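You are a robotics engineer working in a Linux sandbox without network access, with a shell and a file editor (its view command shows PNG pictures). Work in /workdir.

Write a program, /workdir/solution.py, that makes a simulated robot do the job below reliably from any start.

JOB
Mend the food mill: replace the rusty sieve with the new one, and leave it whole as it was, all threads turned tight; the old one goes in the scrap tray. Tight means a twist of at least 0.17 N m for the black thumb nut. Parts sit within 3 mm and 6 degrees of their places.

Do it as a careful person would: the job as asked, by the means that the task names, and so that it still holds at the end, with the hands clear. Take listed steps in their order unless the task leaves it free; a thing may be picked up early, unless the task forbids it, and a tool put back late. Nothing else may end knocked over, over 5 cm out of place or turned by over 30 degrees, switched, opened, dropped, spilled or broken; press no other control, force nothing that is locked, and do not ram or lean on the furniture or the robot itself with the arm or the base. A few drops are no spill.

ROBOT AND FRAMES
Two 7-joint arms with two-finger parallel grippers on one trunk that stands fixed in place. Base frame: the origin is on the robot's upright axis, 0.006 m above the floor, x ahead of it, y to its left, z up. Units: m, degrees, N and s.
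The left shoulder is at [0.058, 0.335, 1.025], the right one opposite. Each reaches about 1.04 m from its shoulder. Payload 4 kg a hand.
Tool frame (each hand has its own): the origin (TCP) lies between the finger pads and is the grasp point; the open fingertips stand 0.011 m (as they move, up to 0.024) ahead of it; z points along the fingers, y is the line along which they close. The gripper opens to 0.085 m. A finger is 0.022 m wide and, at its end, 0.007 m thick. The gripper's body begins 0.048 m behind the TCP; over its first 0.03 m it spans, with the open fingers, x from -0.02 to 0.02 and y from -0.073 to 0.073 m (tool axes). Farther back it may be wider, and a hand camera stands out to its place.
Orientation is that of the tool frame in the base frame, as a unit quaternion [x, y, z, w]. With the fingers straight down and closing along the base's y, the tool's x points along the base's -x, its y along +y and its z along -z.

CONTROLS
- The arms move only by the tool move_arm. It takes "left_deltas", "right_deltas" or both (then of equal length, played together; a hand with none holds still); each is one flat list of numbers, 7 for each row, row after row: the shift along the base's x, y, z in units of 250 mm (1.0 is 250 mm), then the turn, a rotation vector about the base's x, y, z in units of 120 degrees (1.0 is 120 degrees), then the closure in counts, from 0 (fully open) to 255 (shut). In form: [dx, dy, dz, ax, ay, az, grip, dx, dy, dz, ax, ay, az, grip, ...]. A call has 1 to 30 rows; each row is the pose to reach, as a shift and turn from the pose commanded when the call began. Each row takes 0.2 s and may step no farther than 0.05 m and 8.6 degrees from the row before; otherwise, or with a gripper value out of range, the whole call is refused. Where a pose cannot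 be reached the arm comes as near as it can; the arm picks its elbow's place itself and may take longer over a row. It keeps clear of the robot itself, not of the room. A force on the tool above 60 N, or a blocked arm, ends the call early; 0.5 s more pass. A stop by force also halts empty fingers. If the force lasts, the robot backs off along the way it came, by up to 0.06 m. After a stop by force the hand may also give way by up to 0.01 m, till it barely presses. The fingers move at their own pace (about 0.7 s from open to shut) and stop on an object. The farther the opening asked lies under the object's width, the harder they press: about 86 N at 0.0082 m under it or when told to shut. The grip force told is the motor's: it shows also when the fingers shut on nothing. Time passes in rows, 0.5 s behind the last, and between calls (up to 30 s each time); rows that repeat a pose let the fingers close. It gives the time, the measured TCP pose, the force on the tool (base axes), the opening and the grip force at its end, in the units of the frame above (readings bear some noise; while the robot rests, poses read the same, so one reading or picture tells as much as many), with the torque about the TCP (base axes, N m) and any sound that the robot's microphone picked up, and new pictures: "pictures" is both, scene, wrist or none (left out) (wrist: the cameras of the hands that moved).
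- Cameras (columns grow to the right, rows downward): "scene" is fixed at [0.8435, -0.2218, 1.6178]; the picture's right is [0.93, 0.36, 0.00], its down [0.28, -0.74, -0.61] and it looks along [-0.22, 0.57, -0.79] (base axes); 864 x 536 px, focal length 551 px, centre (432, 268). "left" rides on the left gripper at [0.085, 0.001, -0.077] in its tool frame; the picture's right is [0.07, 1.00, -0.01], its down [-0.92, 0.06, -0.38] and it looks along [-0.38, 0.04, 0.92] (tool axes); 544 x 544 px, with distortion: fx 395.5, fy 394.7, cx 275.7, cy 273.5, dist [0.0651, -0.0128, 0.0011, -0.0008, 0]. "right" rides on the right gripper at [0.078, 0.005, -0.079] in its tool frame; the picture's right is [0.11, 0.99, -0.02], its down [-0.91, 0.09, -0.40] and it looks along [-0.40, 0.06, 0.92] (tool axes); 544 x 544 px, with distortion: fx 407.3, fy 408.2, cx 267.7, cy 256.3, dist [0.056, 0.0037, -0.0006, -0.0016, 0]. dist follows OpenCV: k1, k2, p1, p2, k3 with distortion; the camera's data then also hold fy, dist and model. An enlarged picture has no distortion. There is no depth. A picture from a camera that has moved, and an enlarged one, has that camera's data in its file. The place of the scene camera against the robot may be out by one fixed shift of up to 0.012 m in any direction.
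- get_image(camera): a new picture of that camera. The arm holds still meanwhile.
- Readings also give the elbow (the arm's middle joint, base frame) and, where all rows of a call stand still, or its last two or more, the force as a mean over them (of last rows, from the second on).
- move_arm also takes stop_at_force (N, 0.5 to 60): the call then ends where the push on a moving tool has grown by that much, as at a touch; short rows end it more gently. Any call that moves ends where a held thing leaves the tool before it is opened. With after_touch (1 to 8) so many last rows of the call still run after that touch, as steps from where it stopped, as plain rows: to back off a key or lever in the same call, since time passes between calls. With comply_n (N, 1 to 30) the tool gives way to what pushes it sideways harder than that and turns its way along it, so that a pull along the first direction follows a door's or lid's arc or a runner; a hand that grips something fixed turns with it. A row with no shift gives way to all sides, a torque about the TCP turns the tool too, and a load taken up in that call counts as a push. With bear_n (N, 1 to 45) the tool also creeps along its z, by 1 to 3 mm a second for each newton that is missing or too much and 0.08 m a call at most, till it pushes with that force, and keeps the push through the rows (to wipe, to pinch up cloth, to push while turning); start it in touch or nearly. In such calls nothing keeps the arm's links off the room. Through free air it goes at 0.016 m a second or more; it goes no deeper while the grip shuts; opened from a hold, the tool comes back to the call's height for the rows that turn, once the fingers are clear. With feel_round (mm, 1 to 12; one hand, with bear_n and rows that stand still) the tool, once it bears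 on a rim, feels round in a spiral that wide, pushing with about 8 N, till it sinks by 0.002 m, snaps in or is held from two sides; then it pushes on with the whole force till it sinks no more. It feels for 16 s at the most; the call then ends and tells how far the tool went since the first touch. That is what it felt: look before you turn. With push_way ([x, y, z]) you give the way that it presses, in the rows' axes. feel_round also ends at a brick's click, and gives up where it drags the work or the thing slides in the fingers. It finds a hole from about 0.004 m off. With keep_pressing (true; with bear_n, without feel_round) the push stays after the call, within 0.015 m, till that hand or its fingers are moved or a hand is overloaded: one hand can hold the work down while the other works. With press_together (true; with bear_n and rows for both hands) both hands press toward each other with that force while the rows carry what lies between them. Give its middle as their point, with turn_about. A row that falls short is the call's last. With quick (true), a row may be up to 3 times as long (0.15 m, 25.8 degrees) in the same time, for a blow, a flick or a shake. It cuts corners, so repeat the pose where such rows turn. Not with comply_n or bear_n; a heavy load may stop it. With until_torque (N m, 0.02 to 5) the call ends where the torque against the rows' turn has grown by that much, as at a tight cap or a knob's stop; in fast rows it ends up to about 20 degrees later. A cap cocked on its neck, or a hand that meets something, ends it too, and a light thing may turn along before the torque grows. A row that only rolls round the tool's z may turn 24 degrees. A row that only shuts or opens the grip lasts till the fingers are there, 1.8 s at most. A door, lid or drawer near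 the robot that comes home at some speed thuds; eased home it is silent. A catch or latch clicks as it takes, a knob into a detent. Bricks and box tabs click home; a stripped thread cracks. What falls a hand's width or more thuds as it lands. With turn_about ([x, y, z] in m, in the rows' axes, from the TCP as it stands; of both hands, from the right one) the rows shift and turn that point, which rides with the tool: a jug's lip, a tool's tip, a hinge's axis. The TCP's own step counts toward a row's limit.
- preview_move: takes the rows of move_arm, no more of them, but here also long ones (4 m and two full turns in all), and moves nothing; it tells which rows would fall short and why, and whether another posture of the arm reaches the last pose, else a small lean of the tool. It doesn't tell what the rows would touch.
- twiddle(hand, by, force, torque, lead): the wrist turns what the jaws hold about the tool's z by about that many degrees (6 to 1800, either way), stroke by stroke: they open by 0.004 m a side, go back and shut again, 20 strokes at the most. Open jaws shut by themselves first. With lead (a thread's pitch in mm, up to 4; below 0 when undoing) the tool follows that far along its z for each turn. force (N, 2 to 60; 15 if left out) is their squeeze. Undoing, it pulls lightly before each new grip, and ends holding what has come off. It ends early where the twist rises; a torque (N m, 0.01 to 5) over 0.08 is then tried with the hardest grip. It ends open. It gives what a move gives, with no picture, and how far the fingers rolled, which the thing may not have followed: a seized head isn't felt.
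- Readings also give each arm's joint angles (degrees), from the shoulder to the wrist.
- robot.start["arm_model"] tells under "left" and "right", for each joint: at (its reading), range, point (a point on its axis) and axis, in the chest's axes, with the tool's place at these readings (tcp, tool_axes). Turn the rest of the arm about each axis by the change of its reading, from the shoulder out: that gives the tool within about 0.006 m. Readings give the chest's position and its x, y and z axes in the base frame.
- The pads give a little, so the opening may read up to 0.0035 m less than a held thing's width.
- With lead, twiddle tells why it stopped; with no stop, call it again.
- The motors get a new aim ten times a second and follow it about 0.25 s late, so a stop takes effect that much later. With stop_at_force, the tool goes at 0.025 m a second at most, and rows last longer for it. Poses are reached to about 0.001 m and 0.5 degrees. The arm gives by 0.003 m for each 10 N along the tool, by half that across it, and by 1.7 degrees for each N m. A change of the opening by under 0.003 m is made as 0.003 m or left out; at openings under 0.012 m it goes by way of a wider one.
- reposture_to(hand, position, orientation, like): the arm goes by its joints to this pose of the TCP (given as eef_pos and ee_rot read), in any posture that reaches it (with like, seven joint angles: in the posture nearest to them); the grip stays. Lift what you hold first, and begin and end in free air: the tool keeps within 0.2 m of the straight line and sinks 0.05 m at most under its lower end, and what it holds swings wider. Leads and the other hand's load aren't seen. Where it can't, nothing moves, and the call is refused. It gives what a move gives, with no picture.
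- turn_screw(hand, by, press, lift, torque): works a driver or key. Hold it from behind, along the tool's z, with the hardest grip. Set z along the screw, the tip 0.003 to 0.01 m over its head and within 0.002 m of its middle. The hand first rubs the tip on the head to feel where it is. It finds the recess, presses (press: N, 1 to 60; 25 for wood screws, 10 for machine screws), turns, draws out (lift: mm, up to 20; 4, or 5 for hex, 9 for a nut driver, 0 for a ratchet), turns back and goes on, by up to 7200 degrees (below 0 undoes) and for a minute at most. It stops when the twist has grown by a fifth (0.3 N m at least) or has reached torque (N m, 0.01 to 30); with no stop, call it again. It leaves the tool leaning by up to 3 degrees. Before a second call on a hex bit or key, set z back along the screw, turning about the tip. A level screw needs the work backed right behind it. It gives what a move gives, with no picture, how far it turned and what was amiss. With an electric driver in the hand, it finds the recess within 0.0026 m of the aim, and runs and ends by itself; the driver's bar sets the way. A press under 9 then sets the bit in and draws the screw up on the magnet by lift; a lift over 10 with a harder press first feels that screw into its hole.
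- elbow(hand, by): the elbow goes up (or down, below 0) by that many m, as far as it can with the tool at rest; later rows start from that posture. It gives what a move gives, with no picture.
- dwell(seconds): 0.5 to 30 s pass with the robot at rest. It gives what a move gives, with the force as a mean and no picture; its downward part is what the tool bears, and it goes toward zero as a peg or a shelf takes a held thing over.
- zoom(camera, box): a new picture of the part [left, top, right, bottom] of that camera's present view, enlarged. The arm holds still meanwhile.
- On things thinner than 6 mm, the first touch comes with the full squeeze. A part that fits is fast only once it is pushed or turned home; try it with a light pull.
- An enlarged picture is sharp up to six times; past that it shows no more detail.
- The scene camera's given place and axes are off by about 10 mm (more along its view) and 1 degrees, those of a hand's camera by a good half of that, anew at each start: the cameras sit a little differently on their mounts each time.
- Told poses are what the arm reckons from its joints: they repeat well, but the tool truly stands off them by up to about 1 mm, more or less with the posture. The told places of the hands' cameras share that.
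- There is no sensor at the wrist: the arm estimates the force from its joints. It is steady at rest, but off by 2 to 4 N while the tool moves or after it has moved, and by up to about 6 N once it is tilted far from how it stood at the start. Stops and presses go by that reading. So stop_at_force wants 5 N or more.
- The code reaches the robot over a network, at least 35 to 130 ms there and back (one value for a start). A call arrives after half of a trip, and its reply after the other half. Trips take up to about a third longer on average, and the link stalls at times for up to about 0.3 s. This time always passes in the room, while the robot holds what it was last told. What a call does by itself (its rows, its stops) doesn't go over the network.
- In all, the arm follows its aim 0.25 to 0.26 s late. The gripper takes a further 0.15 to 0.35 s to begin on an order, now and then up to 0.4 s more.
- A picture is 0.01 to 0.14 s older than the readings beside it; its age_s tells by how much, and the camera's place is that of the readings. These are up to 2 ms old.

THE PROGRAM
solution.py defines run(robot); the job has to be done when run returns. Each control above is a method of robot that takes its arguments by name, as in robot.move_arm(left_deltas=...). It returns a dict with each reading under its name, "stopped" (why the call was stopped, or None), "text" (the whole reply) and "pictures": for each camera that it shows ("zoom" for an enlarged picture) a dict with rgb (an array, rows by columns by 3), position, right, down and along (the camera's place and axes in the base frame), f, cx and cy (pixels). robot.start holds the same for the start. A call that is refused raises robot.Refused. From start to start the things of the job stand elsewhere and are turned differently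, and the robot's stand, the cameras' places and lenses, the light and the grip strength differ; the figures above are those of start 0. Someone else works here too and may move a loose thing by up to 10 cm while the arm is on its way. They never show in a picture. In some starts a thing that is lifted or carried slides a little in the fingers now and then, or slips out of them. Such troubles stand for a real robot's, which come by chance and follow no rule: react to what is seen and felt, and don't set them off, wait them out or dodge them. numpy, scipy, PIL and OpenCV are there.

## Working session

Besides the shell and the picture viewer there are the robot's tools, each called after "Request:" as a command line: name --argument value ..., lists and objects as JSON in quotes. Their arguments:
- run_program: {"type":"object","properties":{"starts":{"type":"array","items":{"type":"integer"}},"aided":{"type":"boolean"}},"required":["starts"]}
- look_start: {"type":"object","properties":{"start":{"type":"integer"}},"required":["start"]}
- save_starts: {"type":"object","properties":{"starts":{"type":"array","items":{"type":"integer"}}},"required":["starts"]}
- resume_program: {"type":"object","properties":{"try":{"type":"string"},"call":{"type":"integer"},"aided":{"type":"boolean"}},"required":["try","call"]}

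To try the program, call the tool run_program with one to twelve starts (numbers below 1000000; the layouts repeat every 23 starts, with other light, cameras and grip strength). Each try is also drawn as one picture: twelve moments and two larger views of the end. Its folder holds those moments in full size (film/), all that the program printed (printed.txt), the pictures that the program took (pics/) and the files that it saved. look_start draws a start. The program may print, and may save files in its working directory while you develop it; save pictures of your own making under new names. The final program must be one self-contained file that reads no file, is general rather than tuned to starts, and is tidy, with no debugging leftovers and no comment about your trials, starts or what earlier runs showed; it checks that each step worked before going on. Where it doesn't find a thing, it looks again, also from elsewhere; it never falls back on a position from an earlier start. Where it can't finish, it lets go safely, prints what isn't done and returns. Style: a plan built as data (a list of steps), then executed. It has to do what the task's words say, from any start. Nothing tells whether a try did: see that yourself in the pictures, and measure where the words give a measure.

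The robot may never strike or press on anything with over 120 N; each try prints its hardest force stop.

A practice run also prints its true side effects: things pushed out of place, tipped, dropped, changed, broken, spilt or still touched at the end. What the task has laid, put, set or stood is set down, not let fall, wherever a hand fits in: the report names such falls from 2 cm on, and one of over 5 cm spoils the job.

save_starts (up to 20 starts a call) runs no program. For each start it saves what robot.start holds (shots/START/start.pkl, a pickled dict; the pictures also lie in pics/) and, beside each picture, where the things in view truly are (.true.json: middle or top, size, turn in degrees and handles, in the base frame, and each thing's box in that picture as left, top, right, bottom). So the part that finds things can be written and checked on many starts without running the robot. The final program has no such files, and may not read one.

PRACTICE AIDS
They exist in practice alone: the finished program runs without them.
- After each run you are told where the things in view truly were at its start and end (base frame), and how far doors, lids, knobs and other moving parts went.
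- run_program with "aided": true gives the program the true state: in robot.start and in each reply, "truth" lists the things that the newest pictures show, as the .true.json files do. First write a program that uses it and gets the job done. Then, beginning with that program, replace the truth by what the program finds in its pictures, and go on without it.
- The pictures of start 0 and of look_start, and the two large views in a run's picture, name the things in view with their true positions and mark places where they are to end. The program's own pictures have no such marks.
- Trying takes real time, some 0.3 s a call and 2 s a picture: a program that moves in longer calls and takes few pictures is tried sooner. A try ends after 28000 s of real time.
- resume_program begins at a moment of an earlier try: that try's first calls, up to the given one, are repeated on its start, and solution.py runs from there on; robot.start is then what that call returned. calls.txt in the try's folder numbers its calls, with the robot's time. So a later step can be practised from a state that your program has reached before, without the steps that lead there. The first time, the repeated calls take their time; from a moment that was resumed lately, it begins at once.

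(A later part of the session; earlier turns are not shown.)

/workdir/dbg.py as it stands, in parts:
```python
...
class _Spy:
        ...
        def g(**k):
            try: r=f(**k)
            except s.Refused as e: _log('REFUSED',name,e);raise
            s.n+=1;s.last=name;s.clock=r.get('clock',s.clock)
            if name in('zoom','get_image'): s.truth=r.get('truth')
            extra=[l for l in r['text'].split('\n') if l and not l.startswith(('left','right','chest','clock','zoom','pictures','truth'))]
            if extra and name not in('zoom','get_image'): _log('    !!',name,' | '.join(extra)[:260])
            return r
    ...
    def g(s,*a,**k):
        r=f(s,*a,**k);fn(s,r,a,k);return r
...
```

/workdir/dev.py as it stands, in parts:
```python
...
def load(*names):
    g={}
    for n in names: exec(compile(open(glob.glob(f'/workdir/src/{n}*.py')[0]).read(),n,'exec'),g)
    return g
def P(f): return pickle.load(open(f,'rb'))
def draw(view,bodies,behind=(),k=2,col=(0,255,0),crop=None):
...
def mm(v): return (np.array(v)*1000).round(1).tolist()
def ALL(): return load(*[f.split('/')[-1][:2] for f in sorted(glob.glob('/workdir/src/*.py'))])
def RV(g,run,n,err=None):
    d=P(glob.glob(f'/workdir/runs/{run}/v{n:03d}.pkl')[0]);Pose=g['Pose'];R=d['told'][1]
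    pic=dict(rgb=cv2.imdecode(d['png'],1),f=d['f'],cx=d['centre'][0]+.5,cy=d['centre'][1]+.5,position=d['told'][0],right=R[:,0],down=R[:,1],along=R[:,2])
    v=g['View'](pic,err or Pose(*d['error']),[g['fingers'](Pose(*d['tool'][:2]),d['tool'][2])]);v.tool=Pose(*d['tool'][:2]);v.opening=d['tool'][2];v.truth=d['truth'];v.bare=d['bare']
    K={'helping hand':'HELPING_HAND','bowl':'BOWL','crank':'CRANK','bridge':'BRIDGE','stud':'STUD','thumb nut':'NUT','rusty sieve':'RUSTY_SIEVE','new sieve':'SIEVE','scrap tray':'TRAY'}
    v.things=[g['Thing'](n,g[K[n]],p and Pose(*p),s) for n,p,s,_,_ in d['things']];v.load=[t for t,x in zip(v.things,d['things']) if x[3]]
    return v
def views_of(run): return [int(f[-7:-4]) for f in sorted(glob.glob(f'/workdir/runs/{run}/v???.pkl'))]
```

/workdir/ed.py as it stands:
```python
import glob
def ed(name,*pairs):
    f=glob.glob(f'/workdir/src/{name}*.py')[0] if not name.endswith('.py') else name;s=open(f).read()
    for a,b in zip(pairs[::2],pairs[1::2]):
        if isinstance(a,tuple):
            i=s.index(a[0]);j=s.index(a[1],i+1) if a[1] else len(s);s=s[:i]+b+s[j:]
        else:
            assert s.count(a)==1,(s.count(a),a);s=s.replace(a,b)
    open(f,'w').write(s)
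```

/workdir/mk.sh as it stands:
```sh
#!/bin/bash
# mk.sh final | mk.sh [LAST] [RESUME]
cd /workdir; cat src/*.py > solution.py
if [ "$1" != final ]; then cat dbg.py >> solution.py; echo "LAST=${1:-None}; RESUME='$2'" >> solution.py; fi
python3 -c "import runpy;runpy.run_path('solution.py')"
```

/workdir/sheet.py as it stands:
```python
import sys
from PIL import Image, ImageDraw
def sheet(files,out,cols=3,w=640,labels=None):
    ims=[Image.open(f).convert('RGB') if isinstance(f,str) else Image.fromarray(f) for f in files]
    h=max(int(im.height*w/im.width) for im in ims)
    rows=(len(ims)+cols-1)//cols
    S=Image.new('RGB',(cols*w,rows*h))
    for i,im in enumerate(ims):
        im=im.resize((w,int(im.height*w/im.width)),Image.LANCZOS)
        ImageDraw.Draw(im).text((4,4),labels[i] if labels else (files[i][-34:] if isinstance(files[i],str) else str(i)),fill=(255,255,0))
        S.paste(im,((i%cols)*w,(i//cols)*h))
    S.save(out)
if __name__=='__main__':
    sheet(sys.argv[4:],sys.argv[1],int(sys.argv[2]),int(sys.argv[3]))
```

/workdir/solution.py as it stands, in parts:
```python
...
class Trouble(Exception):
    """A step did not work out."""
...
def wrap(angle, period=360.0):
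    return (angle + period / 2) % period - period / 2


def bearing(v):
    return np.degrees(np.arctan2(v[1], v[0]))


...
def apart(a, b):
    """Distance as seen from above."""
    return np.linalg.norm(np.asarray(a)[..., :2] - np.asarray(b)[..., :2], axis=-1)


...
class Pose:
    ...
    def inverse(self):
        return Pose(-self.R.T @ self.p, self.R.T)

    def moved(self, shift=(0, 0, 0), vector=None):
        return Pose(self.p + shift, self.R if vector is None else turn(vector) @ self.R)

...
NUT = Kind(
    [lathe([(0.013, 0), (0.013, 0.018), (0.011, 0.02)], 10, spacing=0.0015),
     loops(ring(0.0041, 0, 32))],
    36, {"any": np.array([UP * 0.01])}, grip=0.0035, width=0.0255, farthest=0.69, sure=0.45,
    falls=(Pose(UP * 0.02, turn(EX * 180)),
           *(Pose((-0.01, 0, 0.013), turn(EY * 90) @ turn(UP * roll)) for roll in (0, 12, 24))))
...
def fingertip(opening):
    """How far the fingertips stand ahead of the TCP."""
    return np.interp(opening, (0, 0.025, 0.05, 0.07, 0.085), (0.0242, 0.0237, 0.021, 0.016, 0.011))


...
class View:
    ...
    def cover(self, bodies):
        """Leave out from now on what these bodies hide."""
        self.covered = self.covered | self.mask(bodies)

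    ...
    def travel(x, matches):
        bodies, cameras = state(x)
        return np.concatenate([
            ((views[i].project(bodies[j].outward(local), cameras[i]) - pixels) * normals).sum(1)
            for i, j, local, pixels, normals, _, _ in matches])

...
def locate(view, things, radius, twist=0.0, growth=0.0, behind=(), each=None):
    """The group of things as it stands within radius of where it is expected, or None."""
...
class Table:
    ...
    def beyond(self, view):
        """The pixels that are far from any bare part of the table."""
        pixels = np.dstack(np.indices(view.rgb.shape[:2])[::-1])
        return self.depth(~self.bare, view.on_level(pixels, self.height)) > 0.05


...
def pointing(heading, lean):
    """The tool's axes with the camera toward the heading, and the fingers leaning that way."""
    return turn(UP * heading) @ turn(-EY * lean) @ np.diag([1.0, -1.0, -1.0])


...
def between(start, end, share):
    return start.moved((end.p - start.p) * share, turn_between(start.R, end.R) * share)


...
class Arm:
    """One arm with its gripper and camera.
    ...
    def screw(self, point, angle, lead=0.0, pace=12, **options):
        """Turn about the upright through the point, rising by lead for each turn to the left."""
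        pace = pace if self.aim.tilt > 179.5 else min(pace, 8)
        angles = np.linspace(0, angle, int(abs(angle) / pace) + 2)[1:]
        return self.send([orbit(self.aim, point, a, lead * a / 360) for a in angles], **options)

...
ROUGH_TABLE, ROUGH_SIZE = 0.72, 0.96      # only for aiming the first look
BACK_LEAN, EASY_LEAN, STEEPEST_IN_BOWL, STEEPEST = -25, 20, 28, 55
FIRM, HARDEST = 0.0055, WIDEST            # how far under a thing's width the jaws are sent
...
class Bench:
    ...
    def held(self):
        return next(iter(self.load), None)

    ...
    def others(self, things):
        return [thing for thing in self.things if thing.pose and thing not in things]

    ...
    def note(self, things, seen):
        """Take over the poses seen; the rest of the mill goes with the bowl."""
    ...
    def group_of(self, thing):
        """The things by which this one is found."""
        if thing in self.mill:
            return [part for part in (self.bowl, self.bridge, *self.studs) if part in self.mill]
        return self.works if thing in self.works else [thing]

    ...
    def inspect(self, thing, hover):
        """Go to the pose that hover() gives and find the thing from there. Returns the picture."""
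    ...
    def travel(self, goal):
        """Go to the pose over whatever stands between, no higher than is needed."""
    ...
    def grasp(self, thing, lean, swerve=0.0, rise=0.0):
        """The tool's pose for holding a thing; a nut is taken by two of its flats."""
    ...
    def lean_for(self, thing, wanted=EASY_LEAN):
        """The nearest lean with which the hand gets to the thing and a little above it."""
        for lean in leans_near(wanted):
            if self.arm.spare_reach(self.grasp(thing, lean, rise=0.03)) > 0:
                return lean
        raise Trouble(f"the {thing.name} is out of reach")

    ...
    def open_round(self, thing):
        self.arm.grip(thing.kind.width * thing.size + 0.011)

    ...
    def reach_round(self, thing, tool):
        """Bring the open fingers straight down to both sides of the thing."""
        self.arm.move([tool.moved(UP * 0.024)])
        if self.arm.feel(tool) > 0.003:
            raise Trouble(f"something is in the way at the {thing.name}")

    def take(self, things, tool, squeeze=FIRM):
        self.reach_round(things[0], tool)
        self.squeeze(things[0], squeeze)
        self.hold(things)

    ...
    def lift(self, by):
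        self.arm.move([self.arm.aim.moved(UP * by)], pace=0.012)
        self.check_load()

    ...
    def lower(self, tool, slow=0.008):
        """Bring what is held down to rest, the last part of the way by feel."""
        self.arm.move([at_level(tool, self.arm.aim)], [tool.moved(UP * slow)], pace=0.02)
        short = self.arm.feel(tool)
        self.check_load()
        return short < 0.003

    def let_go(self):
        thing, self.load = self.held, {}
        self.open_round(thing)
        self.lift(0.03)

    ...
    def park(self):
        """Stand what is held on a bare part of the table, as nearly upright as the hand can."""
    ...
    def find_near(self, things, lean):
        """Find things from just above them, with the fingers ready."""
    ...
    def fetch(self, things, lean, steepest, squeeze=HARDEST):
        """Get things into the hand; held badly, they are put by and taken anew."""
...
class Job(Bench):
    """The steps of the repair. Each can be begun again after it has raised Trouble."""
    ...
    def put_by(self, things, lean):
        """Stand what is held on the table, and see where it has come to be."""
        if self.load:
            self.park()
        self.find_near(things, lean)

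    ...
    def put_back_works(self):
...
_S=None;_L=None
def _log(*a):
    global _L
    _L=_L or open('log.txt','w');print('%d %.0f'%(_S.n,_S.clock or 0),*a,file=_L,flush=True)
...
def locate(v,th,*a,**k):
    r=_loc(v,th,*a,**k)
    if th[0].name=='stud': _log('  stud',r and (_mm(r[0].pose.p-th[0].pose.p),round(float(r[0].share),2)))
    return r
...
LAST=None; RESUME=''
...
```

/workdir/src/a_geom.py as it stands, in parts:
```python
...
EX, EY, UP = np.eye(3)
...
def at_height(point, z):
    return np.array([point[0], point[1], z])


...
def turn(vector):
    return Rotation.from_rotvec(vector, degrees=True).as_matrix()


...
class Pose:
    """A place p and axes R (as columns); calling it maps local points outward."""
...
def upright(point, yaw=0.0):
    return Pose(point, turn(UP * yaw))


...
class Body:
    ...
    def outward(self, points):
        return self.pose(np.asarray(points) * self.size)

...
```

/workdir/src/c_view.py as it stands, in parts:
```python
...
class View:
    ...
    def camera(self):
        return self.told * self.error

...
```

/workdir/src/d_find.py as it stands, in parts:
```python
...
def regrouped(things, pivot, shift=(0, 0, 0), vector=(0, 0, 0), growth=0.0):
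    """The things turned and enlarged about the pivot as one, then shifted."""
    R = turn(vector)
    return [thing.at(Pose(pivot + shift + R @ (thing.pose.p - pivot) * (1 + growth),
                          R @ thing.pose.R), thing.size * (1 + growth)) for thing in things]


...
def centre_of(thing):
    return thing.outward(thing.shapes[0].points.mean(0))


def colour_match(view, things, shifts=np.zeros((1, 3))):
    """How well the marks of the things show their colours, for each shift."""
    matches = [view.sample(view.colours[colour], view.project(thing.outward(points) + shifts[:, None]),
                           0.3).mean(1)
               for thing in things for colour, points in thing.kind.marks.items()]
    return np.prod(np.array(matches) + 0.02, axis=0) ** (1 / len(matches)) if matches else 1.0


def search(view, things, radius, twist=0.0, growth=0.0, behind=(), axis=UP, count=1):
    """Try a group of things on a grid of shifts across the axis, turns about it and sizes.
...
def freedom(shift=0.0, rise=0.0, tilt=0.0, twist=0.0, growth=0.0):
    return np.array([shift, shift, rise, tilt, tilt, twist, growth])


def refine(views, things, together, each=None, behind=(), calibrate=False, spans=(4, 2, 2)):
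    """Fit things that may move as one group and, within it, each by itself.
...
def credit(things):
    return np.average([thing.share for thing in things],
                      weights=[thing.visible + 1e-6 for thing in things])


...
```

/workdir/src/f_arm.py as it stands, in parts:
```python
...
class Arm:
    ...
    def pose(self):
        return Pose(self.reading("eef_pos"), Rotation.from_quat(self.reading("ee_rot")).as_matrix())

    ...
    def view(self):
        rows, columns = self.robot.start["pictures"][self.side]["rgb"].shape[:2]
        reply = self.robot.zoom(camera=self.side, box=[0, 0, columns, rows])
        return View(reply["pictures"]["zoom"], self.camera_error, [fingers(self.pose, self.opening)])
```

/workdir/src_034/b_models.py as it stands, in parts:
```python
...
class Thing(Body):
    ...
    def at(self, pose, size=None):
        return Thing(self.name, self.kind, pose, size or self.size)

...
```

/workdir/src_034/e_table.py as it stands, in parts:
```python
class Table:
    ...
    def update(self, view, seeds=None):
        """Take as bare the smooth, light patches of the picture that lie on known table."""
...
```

View /workdir/v/a.jpg

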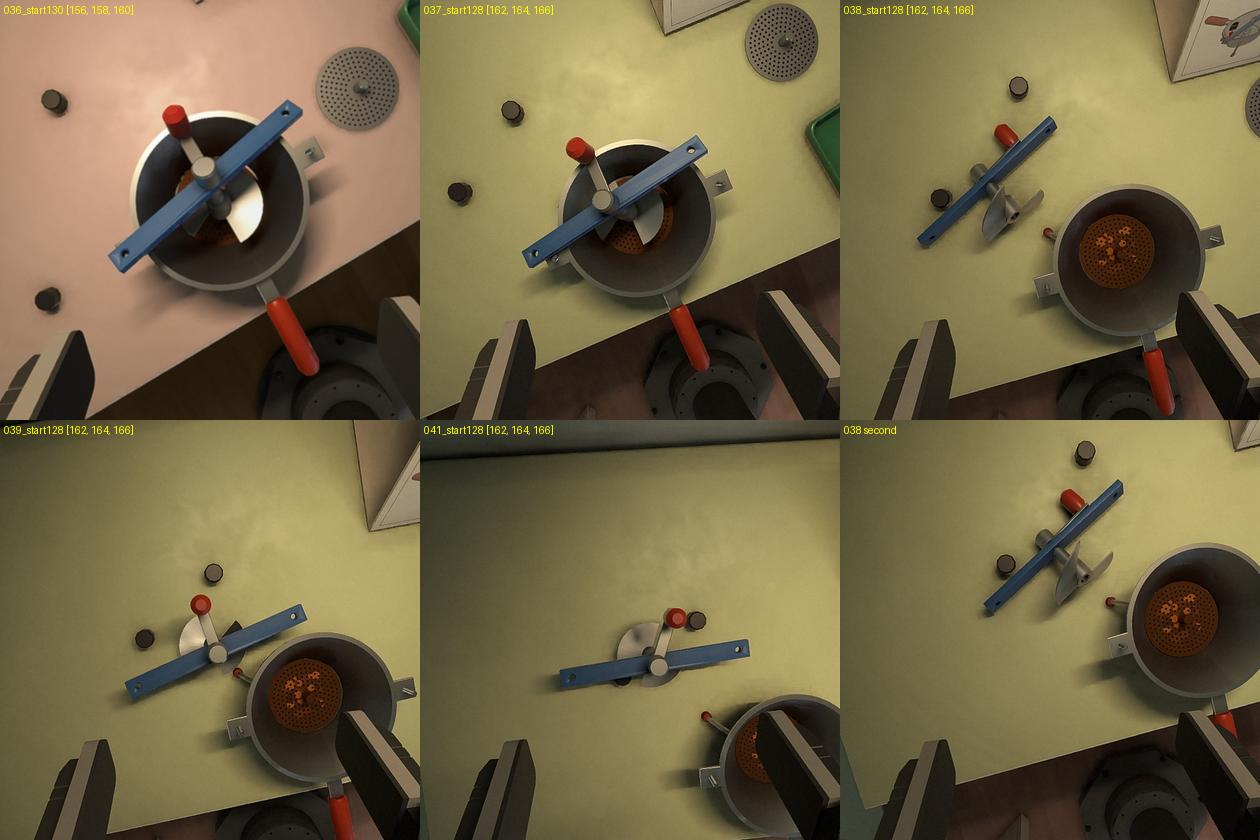

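```bash
cd /workdir && cat > t24.py <<'E'
from dev import *
import time
G=ALL();globals().update(G)
LOOSE=freedom(0.003,0.008,6,3)
def locate_fallen_works(view, crank, bridge, radius, behind):
    groups=[]
    for roll in (0,90):
        (bar,), = search(view, regrouped([bridge],centre_of(bridge),vector=bridge.pose.R[:,1]*roll), radius, 90, 0.14)
        bar, = regrouped([bar], view.camera.p, growth=bridge.size / bar.size - 1)
        for more in range(-132, 133, 12):
          if (abs(more)<45)==(roll==0):
            rolled, = regrouped([bar], centre_of(bar), vector=bar.pose.R[:, 1] * (more-roll))
            for spin in range(0, 360, 12):
                spun = crank.at(rolled.pose * upright((0, 0, 0), spin))
                if colour_match(view, [spun]) > 0.7:
                    groups.append(refine([view], [spun, rolled], LOOSE, [freedom(), freedom(0.0005, 0.0005, 3, 5)], behind, spans=(8, 4, 2, 2)))
    return sorted(groups, key=credit)[::-1]
ims=[];lab=[]
for r,n in [('035_start130',156),('036_start130',156),('036_start130',158)]+[('0%d_start128'%i,n) for i in (37,38,39,41) for n in(162,166)]+[('042_start128',162)]:
    v=RV(G,r,n);th={t.name:t for t in v.things};b=th['bridge']
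    t=time.time();gs=locate_fallen_works(v,th['crank'],b,0.16,[th['bowl']]);g=gs[0]
    tr={x['name']:x for x in v.truth}
    print(r,n,'%.1fs'%(time.time()-t),len(gs),['%.2f/%.0f'%(credit(x),x[0].pose.tilt) for x in gs[:3]],'true',tr['mill crank']['tilt'],mm(g[1].outward((0,0,.085))-tr['blue mill bridge']['centre']),mm(g[0].outward((.03,0,.1128))-tr['mill crank']['centre']))
    ims.append(draw(v,g,crop=30));lab.append(r)
sheet(ims,'v/a.jpg',4,320,lab)
E
python3 t24.py
```

```text
035_start130 156 3.2s 7 ['0.59/4', '0.58/8', '0.51/18'] true 19 [0.2, 0.2, -2.2] [-4.4, -0.7, 5.3]
036_start130 156 3.3s 9 ['0.79/28', '0.78/28', '0.66/25'] true 29 [-0.0, 0.1, -1.0] [-0.1, 0.0, -2.1]
036_start130 158 3.1s 7 ['0.69/26', '0.58/22', '0.43/32'] true 29 [1.9, -1.4, -4.8] [0.9, -0.9, -4.5]
037_start128 162 3.2s 4 ['0.81/26', '0.68/22', '0.66/26'] true 26 [-0.4, 0.1, -1.0] [1.1, 0.6, -2.1]
037_start128 166 3.4s 9 ['0.76/25', '0.76/25', '0.72/24'] true 26 [-0.2, 0.2, -0.4] [0.8, 0.7, -0.3]
038_start128 162 4.1s 30 ['0.77/85', '0.76/85', '0.72/83'] true 116 [31.2, 9.7, -148.0] [22.5, 13.8, -117.8]
038_start128 166 4.1s 32 ['0.67/69', '0.66/69', '0.65/71'] true 116 [22.8, 44.6, -121.3] [18.2, 41.2, -91.1]
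039_start128 162 3.2s 6 ['0.81/1', '0.63/6', '0.61/10'] true 0 [-0.4, 0.8, -0.3] [-0.0, 0.3, -2.1]
039_start128 166 3.2s 7 ['0.85/0', '0.85/1', '0.85/1'] true 0 [0.1, 0.2, 0.6] [0.2, 0.3, -1.0]
041_start128 162 3.3s 9 ['0.78/0', '0.56/5', '0.55/2'] true 0 [0.6, 0.2, 0.3] [0.7, 0.1, -1.3]
041_start128 166 3.1s 6 ['0.72/5', '0.57/5', '0.54/12'] true 0 [-0.4, 0.9, -3.4] [-1.3, -1.1, -3.2]
042_start128 162 3.2s 3 ['0.85/2', '0.62/8', '0.31/74'] true 0 [-0.4, -1.1, -1.4] [0.1, -0.9, -3.5]
```

```bash
cd /workdir && python3 - <<'E'
from ed import ed
ed('t24.py',('def locate_fallen_works','ims=[]'),'''def locate_fallen_works(view, crank, bridge, radius, behind):
    groups=[]
    for height,roll in ((0.06,0),(0.082,0),(0.095,0),(0.02,105),(0.02,-105)):
        pose=upright(at_height(centre_of(bridge),behind[0].pose.p[2]+height))*Pose(R=turn(EY*roll))*Pose(-UP*0.085*bridge.size)
        (bar,), = search(view, [bridge.at(pose)], radius, 90)
        for more in range(-32, 33, 8):
            rolled, = regrouped([bar], centre_of(bar), vector=bar.pose.R[:, 1] * more)
            for spin in range(0, 360, 10):
                spun = crank.at(rolled.pose * upright((0, 0, 0), spin))
                if colour_match(view, [spun]) > 0.7:
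                    groups.append(refine([view], [spun, rolled], LOOSE, [freedom(), freedom(0.001, 0.001, 4, 5)], behind, spans=(8, 4, 2, 2)))
    return sorted(groups, key=credit)[::-1]
''')
E
python3 t24.py
```

```text
035_start130 156 3.4s 23 ['0.74/18', '0.74/17', '0.64/19'] true 19 [0.2, -0.9, -0.3] [-0.3, 0.6, 0.2]
036_start130 156 3.4s 25 ['0.78/28', '0.78/28', '0.78/28'] true 29 [-0.0, 0.1, -0.9] [-0.1, -0.1, -1.8]
036_start130 158 4.0s 34 ['0.75/29', '0.75/28', '0.75/28'] true 29 [0.1, -0.3, -0.2] [0.0, -0.4, -1.5]
037_start128 162 3.4s 26 ['0.85/25', '0.85/25', '0.80/26'] true 26 [-0.9, 0.5, -0.1] [0.5, 0.5, 0.1]
037_start128 166 3.7s 37 ['0.77/25', '0.77/25', '0.77/24'] true 26 [-0.0, 0.3, -1.1] [0.8, 0.9, -0.7]
038_start128 162 4.8s 69 ['0.85/116', '0.85/113', '0.85/114'] true 116 [0.1, -0.2, -0.4] [1.2, 0.4, -2.2]
038_start128 166 3.3s 27 ['0.86/115', '0.86/114', '0.86/114'] true 116 [0.7, 1.0, -2.9] [1.3, 2.1, -3.8]
039_start128 162 3.3s 19 ['0.82/1', '0.82/1', '0.82/1'] true 0 [-0.5, 0.9, 0.4] [-0.1, 0.3, -1.4]
039_start128 166 3.7s 32 ['0.85/1', '0.85/1', '0.85/1'] true 0 [0.1, 0.3, -0.1] [0.2, 0.5, -1.9]
041_start128 162 3.2s 18 ['0.78/0', '0.78/0', '0.75/1'] true 0 [0.9, 0.3, 1.4] [0.6, 0.2, -0.4]
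041_start128 166 3.0s 16 ['0.84/1', '0.84/1', '0.83/2'] true 0 [0.6, 0.2, 2.5] [0.7, 0.1, 1.1]
042_start128 162 2.8s 10 ['0.84/1', '0.72/2', '0.71/1'] true 0 [-0.6, -0.8, -1.0] [0.1, -0.8, -2.6]
```

```bash
cd /workdir && python3 - <<'E'
from dev import *
import re
for r in ('035_start119','035_start136','035_start124'):
    steps={int(l.split()[0]):l.split()[3] for l in open(f'runs/{r}/log.txt') if ' STEP ' in l};o=[]
    for n in views_of(r):
        tr={x['name']:x for x in P(f'runs/{r}/v{n:03d}.pkl')['truth'] or []}
        s=steps[max(k for k in steps if k<n)]
        if int(s)>=10 and 'mill crank' in tr and 'blue mill bridge' in tr: o.append('%d/s%s:%.0f'%(n,s,tr['mill crank']['yaw']-tr['blue mill bridge']['yaw']))
    print(r,*o)
E
sed -n '/STEP 10/,/STEP 11/p' runs/035_start119/log.txt | sed 's/ j\[.*//' | cut -c1-150 | tail -n 18
```

```text
035_start119 192/s10:-1 197/s10:-1 204/s11:-2 207/s11:-2 213/s12:-1 218/s12:-2 258/s12:-1 260/s13:-1 265/s13:-1 302/s13:-1 307/s15:-1 314/s15:6 318/s16:6
035_start136 253/s10:-1 258/s10:-1 265/s11:-1 268/s11:-1 274/s12:-1 284/s12:-1 287/s12:-1 292/s12:-1 340/s12:-3 342/s13:-3 347/s13:-3 391/s13:-3 396/s15:-3 403/s15:3 407/s16:3
035_start124 218/s10:0 223/s10:1 230/s11:0 233/s11:0 239/s12:0 244/s12:1 288/s12:0 290/s13:1 295/s13:1 344/s13:1 349/s15:1 356/s15:-2 360/s16:-2
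192 433   seen bridge (423.9 697.7 694.7) yaw 65.5 tilt 0.3 size 0.963 share 0.72 err(1.0 -0.8 1.5) true yaw 66.0 tilt 0
193 435     move 3 l p(420.2 693.4 836.7) e(0.1 -0.7 -0.4) r0.3 F[-1, 0, 1] Tz0.04 w34.8 g0
194 437     feel 9 l p(420.1 693.7 812.8) e(-0.0 -0.4 -0.3) r0.3 F[0, 0, 1] Tz0.07 w34.8 g0
195 439     grip 1 l p(420.0 693.7 812.6) e(-0.1 -0.4 -0.5) r0.2 F[0, 1, 1] Tz0.08 w23.3 g79
195 439   held crank (-3.4 -0.1 26.0) [ 0.339  0.003 -0.941]
195 439   held bridge (-10.0 0.4 42.9) [ 0.341  0.003 -0.94 ]
196 444     move 24 l p(698.3 460.8 909.1) e(-0.6 -0.8 -0.7) r0.4 F[0, -1, 0] Tz0.06 w23.3 g78
197 444   view
197 444   seen crank (704.1 462.4 791.5) yaw 30.9 tilt 0.5 size 0.963 share 0.89 err(-0.2 -0.7 1.2) true yaw 31.0 tilt 0
197 444   seen bridge (703.7 461.7 791.0) yaw 32.1 tilt 0.4 size 0.963 share 0.74 err(-0.2 -0.9 1.8) true yaw 32.0 tilt 0
197 444   held crank (-3.4 0.2 26.1) [ 0.344  0.011 -0.939]
197 444   held bridge (-10.1 0.6 43.2) [ 0.345  0.011 -0.939]
197 444   seen bowl (682.6 449.2 716.9) yaw 31.3 tilt 0.0 size 0.963 share 0.95
198 447     move 7 l p(676.8 448.3 862.3) e(-0.3 -0.9 -0.7) r0.1 F[0, 1, 0] Tz-0.16 w23.3 g78
199 449     feel 10 l p(677.7 449.1 835.1) e(0.6 -0.1 0.1) r0.1 F[1, 0, 0] Tz-0.03 w23.3 g79
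200 450     grip 1 l p(677.5 449.0 833.9) e(0.4 -0.2 -1.1) r0.1 F[1, 0, 0] Tz0.05 w34.8 g0
201 452     move 4 l p(677.3 448.7 864.7) e(0.2 -0.5 -0.3) r0.2 F[1, -1, -1] Tz-0.12 w34.8 g0
201 452 STEP 11 hold the mill by its handle again real 902
```

```bash
cd /workdir && python3 - <<'E'
from ed import ed
ed('b_','''for side in (1, -1)])}, foot=0.022, grip=0.077, width=0.0216)''','''for side in (1, -1)])}, foot=0.022, grip=0.077, width=0.0216,
    falls=(Pose(UP * -0.024), Pose(UP * 0.015),
           *(Pose(UP * 0.02, turn(EY * roll)) * Pose(UP * -0.085) for roll in (105, -105))))''')
ed('d_','''def locate(view, things, radius, twist=0.0, growth=0.0, behind=(), each=None):
    """The group of things as it stands within radius of where it is expected, or None."""
    together = freedom(shift=0.003, twist=3 * (twist > 0), growth=0.02 * (growth > 0))
''','''def locate(view, things, radius, twist=0.0, growth=0.0, behind=(), each=None, loose=False):
    """The group of things as it stands within radius of where it is expected, or None.

    Only if it is loose may it also be tilted or at another height.
    """
    together = freedom(0.003, 0.008 * loose, 6 * loose, 3 * (twist > 0), 0.02 * (growth > 0))
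''','''def has_stayed''','''def locate_works(view, crank, bridges, radius, behind):
    """Crank and bridge as they lie after a fall, or None: the crank may have spun and tipped.

    `bridges` gives the ways in which the bridge may lie.
    """
    groups = []
    for bridge in bridges:
        (bar,), = search(view, [bridge], radius, 90)
        for roll, spin in itertools.product(range(-32, 33, 8), range(0, 360, 10)):
            rolled, = regrouped([bar], centre_of(bar), vector=bar.pose.R[:, 1] * roll)
            spun = crank.at(rolled.pose * Pose(R=turn(UP * spin)))
            if colour_match(view, [spun]) > 0.7 and colour_match(view, [rolled]) > 0.3:
                groups.append(refine([view], [spun, rolled], freedom(0.003, 0.008, 6, 3),
                                     [freedom(), freedom(0.001, 0.001, 4, 5)], behind, spans=(8, 4, 2, 2)))
    return max((group for group in groups if credit(group) > 0.6), key=credit, default=None)


def has_stayed''')
ed('g_',('    def guesses','        if best and thing is self.new'),'''    def rests(self, thing):
        """The ways in which a thing may have come to lie about where it is."""
        ground = upright(at_height(centre_of(thing), self.table.height))
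        return [thing.at(ground * Pose(rest.p * thing.size, rest.R))
                for rest in (Pose(), *thing.kind.falls)]

    def sightings(self, view, thing, radius):
        """Look for a thing, with those by which it is found, in each way that it may stand."""
        group, wide = self.group_of(thing), radius > 0.05
        behind = self.others(self.mill if thing in self.mill and wide else group)
        if wide and group[0].kind is NUT:
            view.cover(behind)
            view.covered |= self.table.beyond(view)
        if thing is self.tray and not self.load:
            yield locate(view, [thing.at(thing.pose, ROUGH_SIZE)], radius, 45, 0.1, behind)
        elif group is self.works and wide:
            yield locate_works(view, self.crank, self.rests(self.bridge), radius, behind)
        elif len(group) > 1:
            loose = group is self.works and thing.astray
            play = freedom(0.0003, 0.001 * loose, 3 * loose, 5 if group is self.works else 0.3)
            yield locate(view, group, radius, 180 if wide else 8, 0, behind,
                         [play * (part is self.bridge) for part in group], loose)
        else:
            for fallen, guess in enumerate(self.rests(thing) + group if thing.astray else group):
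                yield locate(view, [guess], radius, guess.period / 2, 0, behind,
                             loose=fallen > 0 and thing.kind is not NUT)

    def sight(self, view, thing, radius=0.015):
        """Find the thing in the picture, within radius of where it was last."""
        best = None
        for seen in self.sightings(view, thing, radius):
            if seen and (not best or credit(seen) > credit(best) + 0.04):
                best = seen
''','''            self.note(group, best)
        return bool(best)''','''            self.note(self.group_of(thing), best)
        return bool(best)''',
('    def grasp(self','    def lean_for'),'''    def grasp(self, thing, lean, swerve=0.0, rise=0.0):
        """The tool's pose for holding a thing, with the pads along its axis and on a nut's flats."""
        heading, axis = self.arm.outward(thing.pose.p) + swerve, thing.pose.axis
        point, tipped = thing.middle, abs(axis[2]) < 0.99
        if tipped:
            heading += wrap(bearing(axis) - heading, 180)
        if thing.kind is NUT:
            heading += 0 if tipped else wrap(thing.pose.yaw - heading, NUT.period)
            point, axis = thing.outward(UP * 0.01) - UP * thing.size * (0.009 if tipped else 0.0065), UP
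        R = pointing(heading, lean)
        pads = point + axis * (0.008 * abs(axis @ R[:, 2]) + 0.011 * abs(axis @ R[:, 0]))
        return Pose(pads + UP * rise - R[:, 2] * (fingertip(thing.kind.width) - 0.008), R)

''','''        if apart(thing.pose.p, self.bowl.pose.p) < 0.03:
''','''        if apart(thing.pose.p, self.bowl.pose.p) < 0.03 and thing.pose.tilt < 8:
''','''    def take(self, things, tool, squeeze=FIRM):
        self.reach_round(things[0], tool)
        self.squeeze(things[0], squeeze)
''','''    def take(self, things, tool):
        self.reach_round(things[0], tool)
        self.squeeze(things[0], FIRM if things[0].kind is NUT else HARDEST)
''','def fetch(self, things, lean, steepest, squeeze=HARDEST):','def fetch(self, things, lean, steepest):','self.take(things, tool, squeeze)','self.take(things, tool)',
'def squeeze(self, thing, by=FIRM):','def squeeze(self, thing, by):')
ed('h_','self.fetch([nut], 0, 10, FIRM)','self.fetch([nut], 0, 10)',
('    def put_by','    def scrap_old_sieve'),'''    def put_by(self, things, lean):
        """Stand things on the table, and see where they have come to be."""
        self.fetch(things, lean, STEEPEST)
        self.lift(0.04 if things is self.works else 0.005)
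        self.park()
        self.find_near(things, lean)

    def lift_out_works(self):
        self.put_by(self.works, EASY_LEAN)

''',('    def put_back_works','    def recover'),'''    def put_back_works(self):
        def tool(rise=0.0):
            tools = [self.bowl.pose.moved(UP * rise, UP * yaw) * self.load[self.bridge].inverse()
                     for yaw in (0, 180)]
            return min(tools, key=lambda tool: abs(wrap(tool.yaw - self.arm.outward(tool.p))))

        self.fetch(self.works, EASY_LEAN, STEEPEST)
        self.inspect(self.bowl, lambda: tool(0.075).moved(self.bowl.pose.R[:, 0] * 0.025))
        if not self.lower(tool(), 0.028):
            raise Trouble("the bridge does not go down over the studs")
        self.bridge.pose, self.crank.pose = self.bowl.pose, upright(self.bowl.pose.p, self.crank.pose.yaw)
        self.mill += self.works
        self.let_go()

    def set_crank(self, slack):
        """See that the crank is in its place, and turn it to within slack of how it pointed."""
        crank = self.crank
        for _ in range(3):
            self.find_near([crank], EASY_LEAN)
            angle = wrap(self.bowl.pose.yaw + self.crank_turn - crank.pose.yaw)
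            if abs(angle) < slack:
                return
            tool = self.grasp(crank, self.lean_for(crank, 0), -angle / 2)
            self.travel(tool.moved(UP * 0.05))
            self.reach_round(crank, tool)
            self.squeeze(crank, FIRM)
            self.arm.screw(crank.middle, angle, pace=4)
            self.open_round(crank)
            self.lift(0.05)
        raise Trouble("the crank does not turn")

''','''    ("hold the mill by its handle again"''','''    ("turn the crank clear of the studs", Job.set_crank, 25),
    ("hold the mill by its handle again"''','''    ("stand clear"''','''    ("turn the crank back as it stood", Job.set_crank, 3),
    ("stand clear"''')
E
cat > exp3.py <<'E'
# drop experiment: lets go of the load at given distances from the bowl, as the queue file says
_q=open('/workdir/queue.txt').read().split('\n');open('/workdir/queue.txt','w').write('\n'.join(_q[1:]))
_w=_q[0].split();RESUME=_w[0];LAST=int(_w[1]);_F=[(x[0],float(x[1:])) for x in _w[2:]]
_send=Arm.send
def _drop_send(s,poses,**k):
    j=_S.job
    if _F and j.load and len(poses)>8 and j.held.name[0]==_F[0][0]:
        d=np.array([apart((p*j.load[j.held])(UP*j.held.kind.grip),j.bowl.pose.p) for p in [s.aim]+poses])-_F[0][1]
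        i=np.nonzero(d[1:]*d[:-1]<0)[0]
        if len(i):
            i=i[0];f=_F.pop(0);_send(s,poses[:i]+[between(([s.aim]+poses)[i],poses[i],d[i]/(d[i]-d[i+1]))],**k)
            s.asked=s.opening+0.02;_send(s,[s.aim]);s.view()
            _log('DROPPED',f,[(x['name'],x['centre'],x['tilt']) for x in _S.truth if x.get('tilt',0)>2]);print('drop',f)
            s.reply['stopped']='left the tool';return False
    return _send(s,poses,**k)
Arm.send=_drop_send
E
./mk.sh None; cat exp3.py >> solution.py; cat > queue.txt <<'E'
035_start128/state7.pkl 12 c0.005 r0.03 r0.085 n0.12 n0.06 c0.14 c0.04
035_start128/state7.pkl 12 c0.095 n0.1 n0.085
E
```

```text
(no output)
```

Request:
resume_program --try "035_start128" --call 148 --aided true

```text
start 128: the program ran to its end; ended at 918 s after 263 calls; force stops 0; side effects: fm bowl hangs over the edge; picture: runs/043_start128/film.png
truly, at the start (base frame, m): food mill bowl middle [0.494, 0.579, 0.772], turned -29.0 degrees; new sieve middle [0.822, 0.449, 0.736], turned 137.0 degrees; mill paddle middle [0.542, 0.553, 0.786], turned -29.0 degrees; blue mill bridge middle [0.542, 0.553, 0.805], turned -29.0 degrees; black thumb nut middle [0.494, 0.465, 0.821], turned -132.0 degrees; black thumb nut middle [0.589, 0.64, 0.821], turned 148.0 degrees; mill crank middle [0.567, 0.539, 0.832], turned -29.0 degrees; rusty sieve middle [0.542, 0.553, 0.755], turned -29.0 degrees; scrap top [0.746, 0.274, 0.729], turned -126.0 degrees; tablecloth clip middle [0.666, -0.098, 0.747], turned 43.0 degrees
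truly, at the end (base frame, m): food mill bowl middle [0.506, 0.524, 0.772], turned 44.0 degrees; new sieve middle [0.541, 0.569, 0.74], turned -127.0 degrees; mill paddle middle [0.54, 0.914, 0.764], turned 48.0 degrees; blue mill bridge middle [0.54, 0.914, 0.782], turned 49.0 degrees; black thumb nut middle [0.611, 0.742, 0.734], turned 18.0 degrees; black thumb nut middle [0.492, 0.772, 0.734], turned -44.0 degrees; mill crank middle [0.559, 0.934, 0.81], turned 48.0 degrees; rusty sieve middle [0.747, 0.274, 0.74], turned 9.0 degrees; scrap top [0.746, 0.274, 0.729], turned -126.0 degrees
drop ('c', 0.005)
Trouble: left the tool
drop ('r', 0.03)
Trouble: left the tool
Trouble: something is in the way at the rusty sieve
drop ('r', 0.085)
Trouble: left the tool
drop ('n', 0.12)
Trouble: left the tool
drop ('n', 0.06)
Trouble: left the tool
Trouble: the new sieve is not to be seen
Trouble: the new sieve is not to be seen
Trouble: the new sieve does not show clearly from near
Trouble: the new sieve is not to be seen
Trouble: a place is out of reach
Trouble: a place is out of reach
Trouble: a place is out of reach
Trouble: a place is out of reach
Trouble: a place is out of reach
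Trouble: a place is out of reach
Not done: lay the new sieve in the bowl; put back the crank, bridge and paddle; turn the crank clear of the studs
```

Request:
resume_program --try "035_start128" --call 148 --aided true

```text
start 128: the program ran to its end; ended at 454 s after 53 calls; force stops 0; side effects: fm bowl hangs over the edge; picture: runs/044_start128/film.png
truly, at the start (base frame, m): food mill bowl middle [0.494, 0.579, 0.772], turned -29.0 degrees; new sieve middle [0.822, 0.449, 0.736], turned 137.0 degrees; mill paddle middle [0.542, 0.553, 0.786], turned -29.0 degrees; blue mill bridge middle [0.542, 0.553, 0.805], turned -29.0 degrees; black thumb nut middle [0.494, 0.465, 0.821], turned -132.0 degrees; black thumb nut middle [0.589, 0.64, 0.821], turned 148.0 degrees; mill crank middle [0.567, 0.539, 0.832], turned -29.0 degrees; rusty sieve middle [0.542, 0.553, 0.755], turned -29.0 degrees; scrap top [0.746, 0.274, 0.729], turned -126.0 degrees; tablecloth clip middle [0.666, -0.098, 0.747], turned 43.0 degrees
truly, at the end (base frame, m): food mill bowl middle [0.503, 0.506, 0.772], turned 47.0 degrees; new sieve middle [0.822, 0.449, 0.736], turned 137.0 degrees; mill paddle middle [0.616, 0.963, 0.755], turned -35.0 degrees; blue mill bridge middle [0.628, 0.978, 0.745], turned -137.0 degrees; black thumb nut middle [0.611, 0.744, 0.734], turned 17.0 degrees; black thumb nut middle [0.492, 0.773, 0.734], turned -44.0 degrees; mill crank middle [0.665, 0.979, 0.738], turned -35.0 degrees; rusty sieve middle [0.54, 0.546, 0.755], turned 47.0 degrees; scrap top [0.746, 0.274, 0.729], turned -126.0 degrees
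drop ('c', 0.095)
Trouble: left the tool
Trouble: something is in the way at the crank
Trouble: something is in the way at the crank
Trouble: stopped in row 27 (left hand): the arm was blocked; the commanded pose is now the measured one
Trouble: stopped in row 3 (left hand): the arm was blocked; the commanded pose is now the measured one
Not done: lift out the crank, bridge and paddle; put the rusty sieve in the scrap tray; lay the new sieve in the bowl; put back the crank, bridge and paddle; turn the crank clear of the studs
```

```bash
cd /workdir; grep -E "DROPPED|TROUBLE|STEP|seen (new|rusty)" runs/043_start128/log.txt | cut -c1-170 | head -n 48; echo; grep -E "DROPPED|TROUBLE|held crank|seen crank|feel|grip" runs/044_start128/log.txt | sed 's/ j\[.*//' | cut -c1-170 | head -n 36
```

```text
148 352 STEP 7 lift out the crank, bridge and paddle real 0
158 369 DROPPED ('c', 0.005) [('mill paddle', [0.563, 0.57, 0.799], 24), ('blue mill bridge', [0.567, 0.576, 0.816], 24), ('mill crank', [0.589, 0.605, 0.83], 24)]
158 369 TROUBLE left the tool
160 372 STEP 7 lift out the crank, bridge and paddle real 20
185 413 STEP 8 put the rusty sieve in the scrap tray real 67
190 424   seen rusty sieve (541.1 552.0 744.1) yaw 73.1 tilt 0.0 size 0.948 share 0.83 err(0.1 0.0 0.4) true yaw 45.0 tilt 0
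196 434 DROPPED ('r', 0.03) [('rusty sieve', [0.542, 0.563, 0.76], 12)]
196 434 TROUBLE left the tool
198 437 STEP 8 put the rusty sieve in the scrap tray real 86
204 446   seen rusty sieve (541.9 561.3 743.9) yaw -0.0 tilt 2.5 size 0.948 share 0.65 err(0.4 -1.6 -4.8) true yaw 37.0 tilt 12
210 457   seen rusty sieve (543.8 559.4 745.3) yaw 0.0 tilt 4.6 size 0.948 share 0.65 err(1.8 -2.7 -3.4) true yaw 37.0 tilt 12
213 464   seen rusty sieve (541.8 560.3 742.3) yaw 0.0 tilt 2.0 size 0.948 share 0.52 err(0.2 -2.8 -6.3) true yaw 37.0 tilt 12
215 469 TROUBLE something is in the way at the rusty sieve
217 471 STEP 8 put the rusty sieve in the scrap tray real 117
225 484   seen rusty sieve (541.0 562.5 747.8) yaw 0.1 tilt 4.3 size 0.948 share 0.69 err(-0.4 -0.2 0.1) true yaw 36.0 tilt 9
228 491   seen rusty sieve (540.9 562.6 748.7) yaw 0.2 tilt 8.4 size 0.948 share 0.76 err(0.2 -0.3 1.0) true yaw 36.0 tilt 9
235 505 DROPPED ('r', 0.085) [('rusty sieve', [0.547, 0.564, 0.759], 8)]
235 505 TROUBLE left the tool
237 507 STEP 8 put the rusty sieve in the scrap tray real 146
243 516   seen rusty sieve (546.9 565.1 745.4) yaw 25.9 tilt 8.0 size 0.948 share 0.78 err(0.3 -0.5 -2.3) true yaw 37.0 tilt 8
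246 522   seen rusty sieve (546.9 565.0 748.7) yaw 25.9 tilt 7.4 size 0.948 share 0.79 err(-0.2 -0.5 1.0) true yaw 37.0 tilt 8
251 534   seen rusty sieve (715.8 277.3 786.2) yaw -5.1 tilt 0.1 size 0.948 share 0.31 err(-0.2 0.3 0.6) true yaw 9.0 tilt 6
257 542   seen rusty sieve (747.3 273.5 727.1) yaw 0.0 tilt 0.0 size 0.948 share 0.78 err(0.3 -0.5 -1.5) true yaw 9.0 tilt 0
258 542 STEP 9 lay the new sieve in the bowl real 181
260 547   seen new sieve (821.6 448.2 725.1) yaw 0.0 tilt 0.0 size 0.948 share 0.90 err(-0.4 -0.8 0.5) true yaw 137.0 tilt 0
266 558 DROPPED ('n', 0.12) [('new sieve', [0.691, 0.49, 0.742], 7)]
266 558 TROUBLE left the tool
268 561 STEP 9 lay the new sieve in the bowl real 194
272 567   seen new sieve (690.9 490.9 725.1) yaw 0.0 tilt 0.0 size 0.948 share 0.85 err(-0.1 -0.1 0.5) true yaw 178.0 tilt 0
275 572   seen new sieve (690.6 491.2 725.1) yaw 0.0 tilt 0.0 size 0.948 share 0.86 err(-0.4 0.2 0.5) true yaw 178.0 tilt 0
281 584 DROPPED ('n', 0.06) [('new sieve', [0.541, 0.569, 0.74], 171)]
281 584 TROUBLE left the tool
283 587 STEP 9 lay the new sieve in the bowl real 215
293 608   seen new sieve (549.3 565.2 742.0) yaw -51.7 tilt 13.8 size 0.948 share 0.82 err(6.0 -5.3 13.0) true yaw -127.0 tilt 171
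313 668 TROUBLE the new sieve is not to be seen
314 674 STEP 9 lay the new sieve in the bowl real 316
330 719 TROUBLE the new sieve is not to be seen
331 725 STEP 9 lay the new sieve in the bowl real 371
341 749   seen new sieve (544.9 560.5 744.4) yaw -0.0 tilt 1.1 size 0.948 share 0.96 err(4.1 -8.3 15.8) true yaw -127.0 tilt 171
353 782   seen new sieve (545.8 560.4 745.6) yaw -0.0 tilt 0.9 size 0.948 share 0.98 err(4.8 -8.4 17.0) true yaw -127.0 tilt 171
365 812   seen new sieve (545.6 560.4 745.8) yaw -0.0 tilt 0.9 size 0.948 share 0.95 err(4.7 -8.4 17.2) true yaw -127.0 tilt 171
368 820 TROUBLE the new sieve does not show clearly from near
370 824 STEP 9 lay the new sieve in the bowl real 474
380 846   seen new sieve (544.9 560.6 744.6) yaw -0.0 tilt 1.2 size 0.948 share 0.96 err(4.1 -8.3 16.0) true yaw -127.0 tilt 171
398 899 TROUBLE the new sieve is not to be seen
400 906 TROUBLE a place is out of reach
401 907 TROUBLE a place is out of reach
402 908 TROUBLE a place is out of reach

151 356   seen crank (542.7 553.9 725.1) yaw 44.2 tilt 0.1 size 0.948 share 0.93 err(0.2 0.8 0.1) true yaw 44.0 tilt 0
154 364   held crank (-3.6 -0.5 26.1) [ 0.344 -0.002 -0.939]
158 369 DROPPED ('c', 0.095) [('mill paddle', [0.511, 0.712, 0.755], 116), ('blue mill bridge', [0.514, 0.73, 0.745], 116), ('mill crank', [0.545, 0.75, 0.738], 116)]
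158 369 TROUBLE left the tool
164 376   seen crank (499.5 645.4 741.5) yaw -12.1 tilt 85.6 size 0.948 share 0.65 err(0.7 -5.5 20.7) true yaw -6.0 tilt 116
170 391   seen crank (503.6 657.1 776.2) yaw -6.6 tilt 113.9 size 0.948 share 0.79 err(1.2 0.6 -3.0) true yaw -6.0 tilt 116
173 402   seen crank (502.7 655.5 775.8) yaw -6.0 tilt 113.0 size 0.948 share 0.82 err(0.8 -0.2 -0.8) true yaw -6.0 tilt 116
175 407 TROUBLE something is in the way at the crank
180 412   seen crank (501.2 650.7 775.8) yaw -6.5 tilt 113.0 size 0.948 share 0.79 err(0.2 -0.3 -0.8) true yaw -6.0 tilt 116
182 417 TROUBLE something is in the way at the crank
187 422   seen crank (499.6 643.0 775.8) yaw -7.4 tilt 113.0 size 0.948 share 0.80 err(0.2 0.2 -0.8) true yaw -7.0 tilt 116
190 428   held crank (-10.8 -0.4 7.9) [0.736 0.003 0.676]
191 435 TROUBLE stopped in row 27 (left hand): the arm was blocked; the commanded pose is now the measured one
193 438 TROUBLE stopped in row 3 (left hand): the arm was blocked; the commanded pose is now the measured one
```

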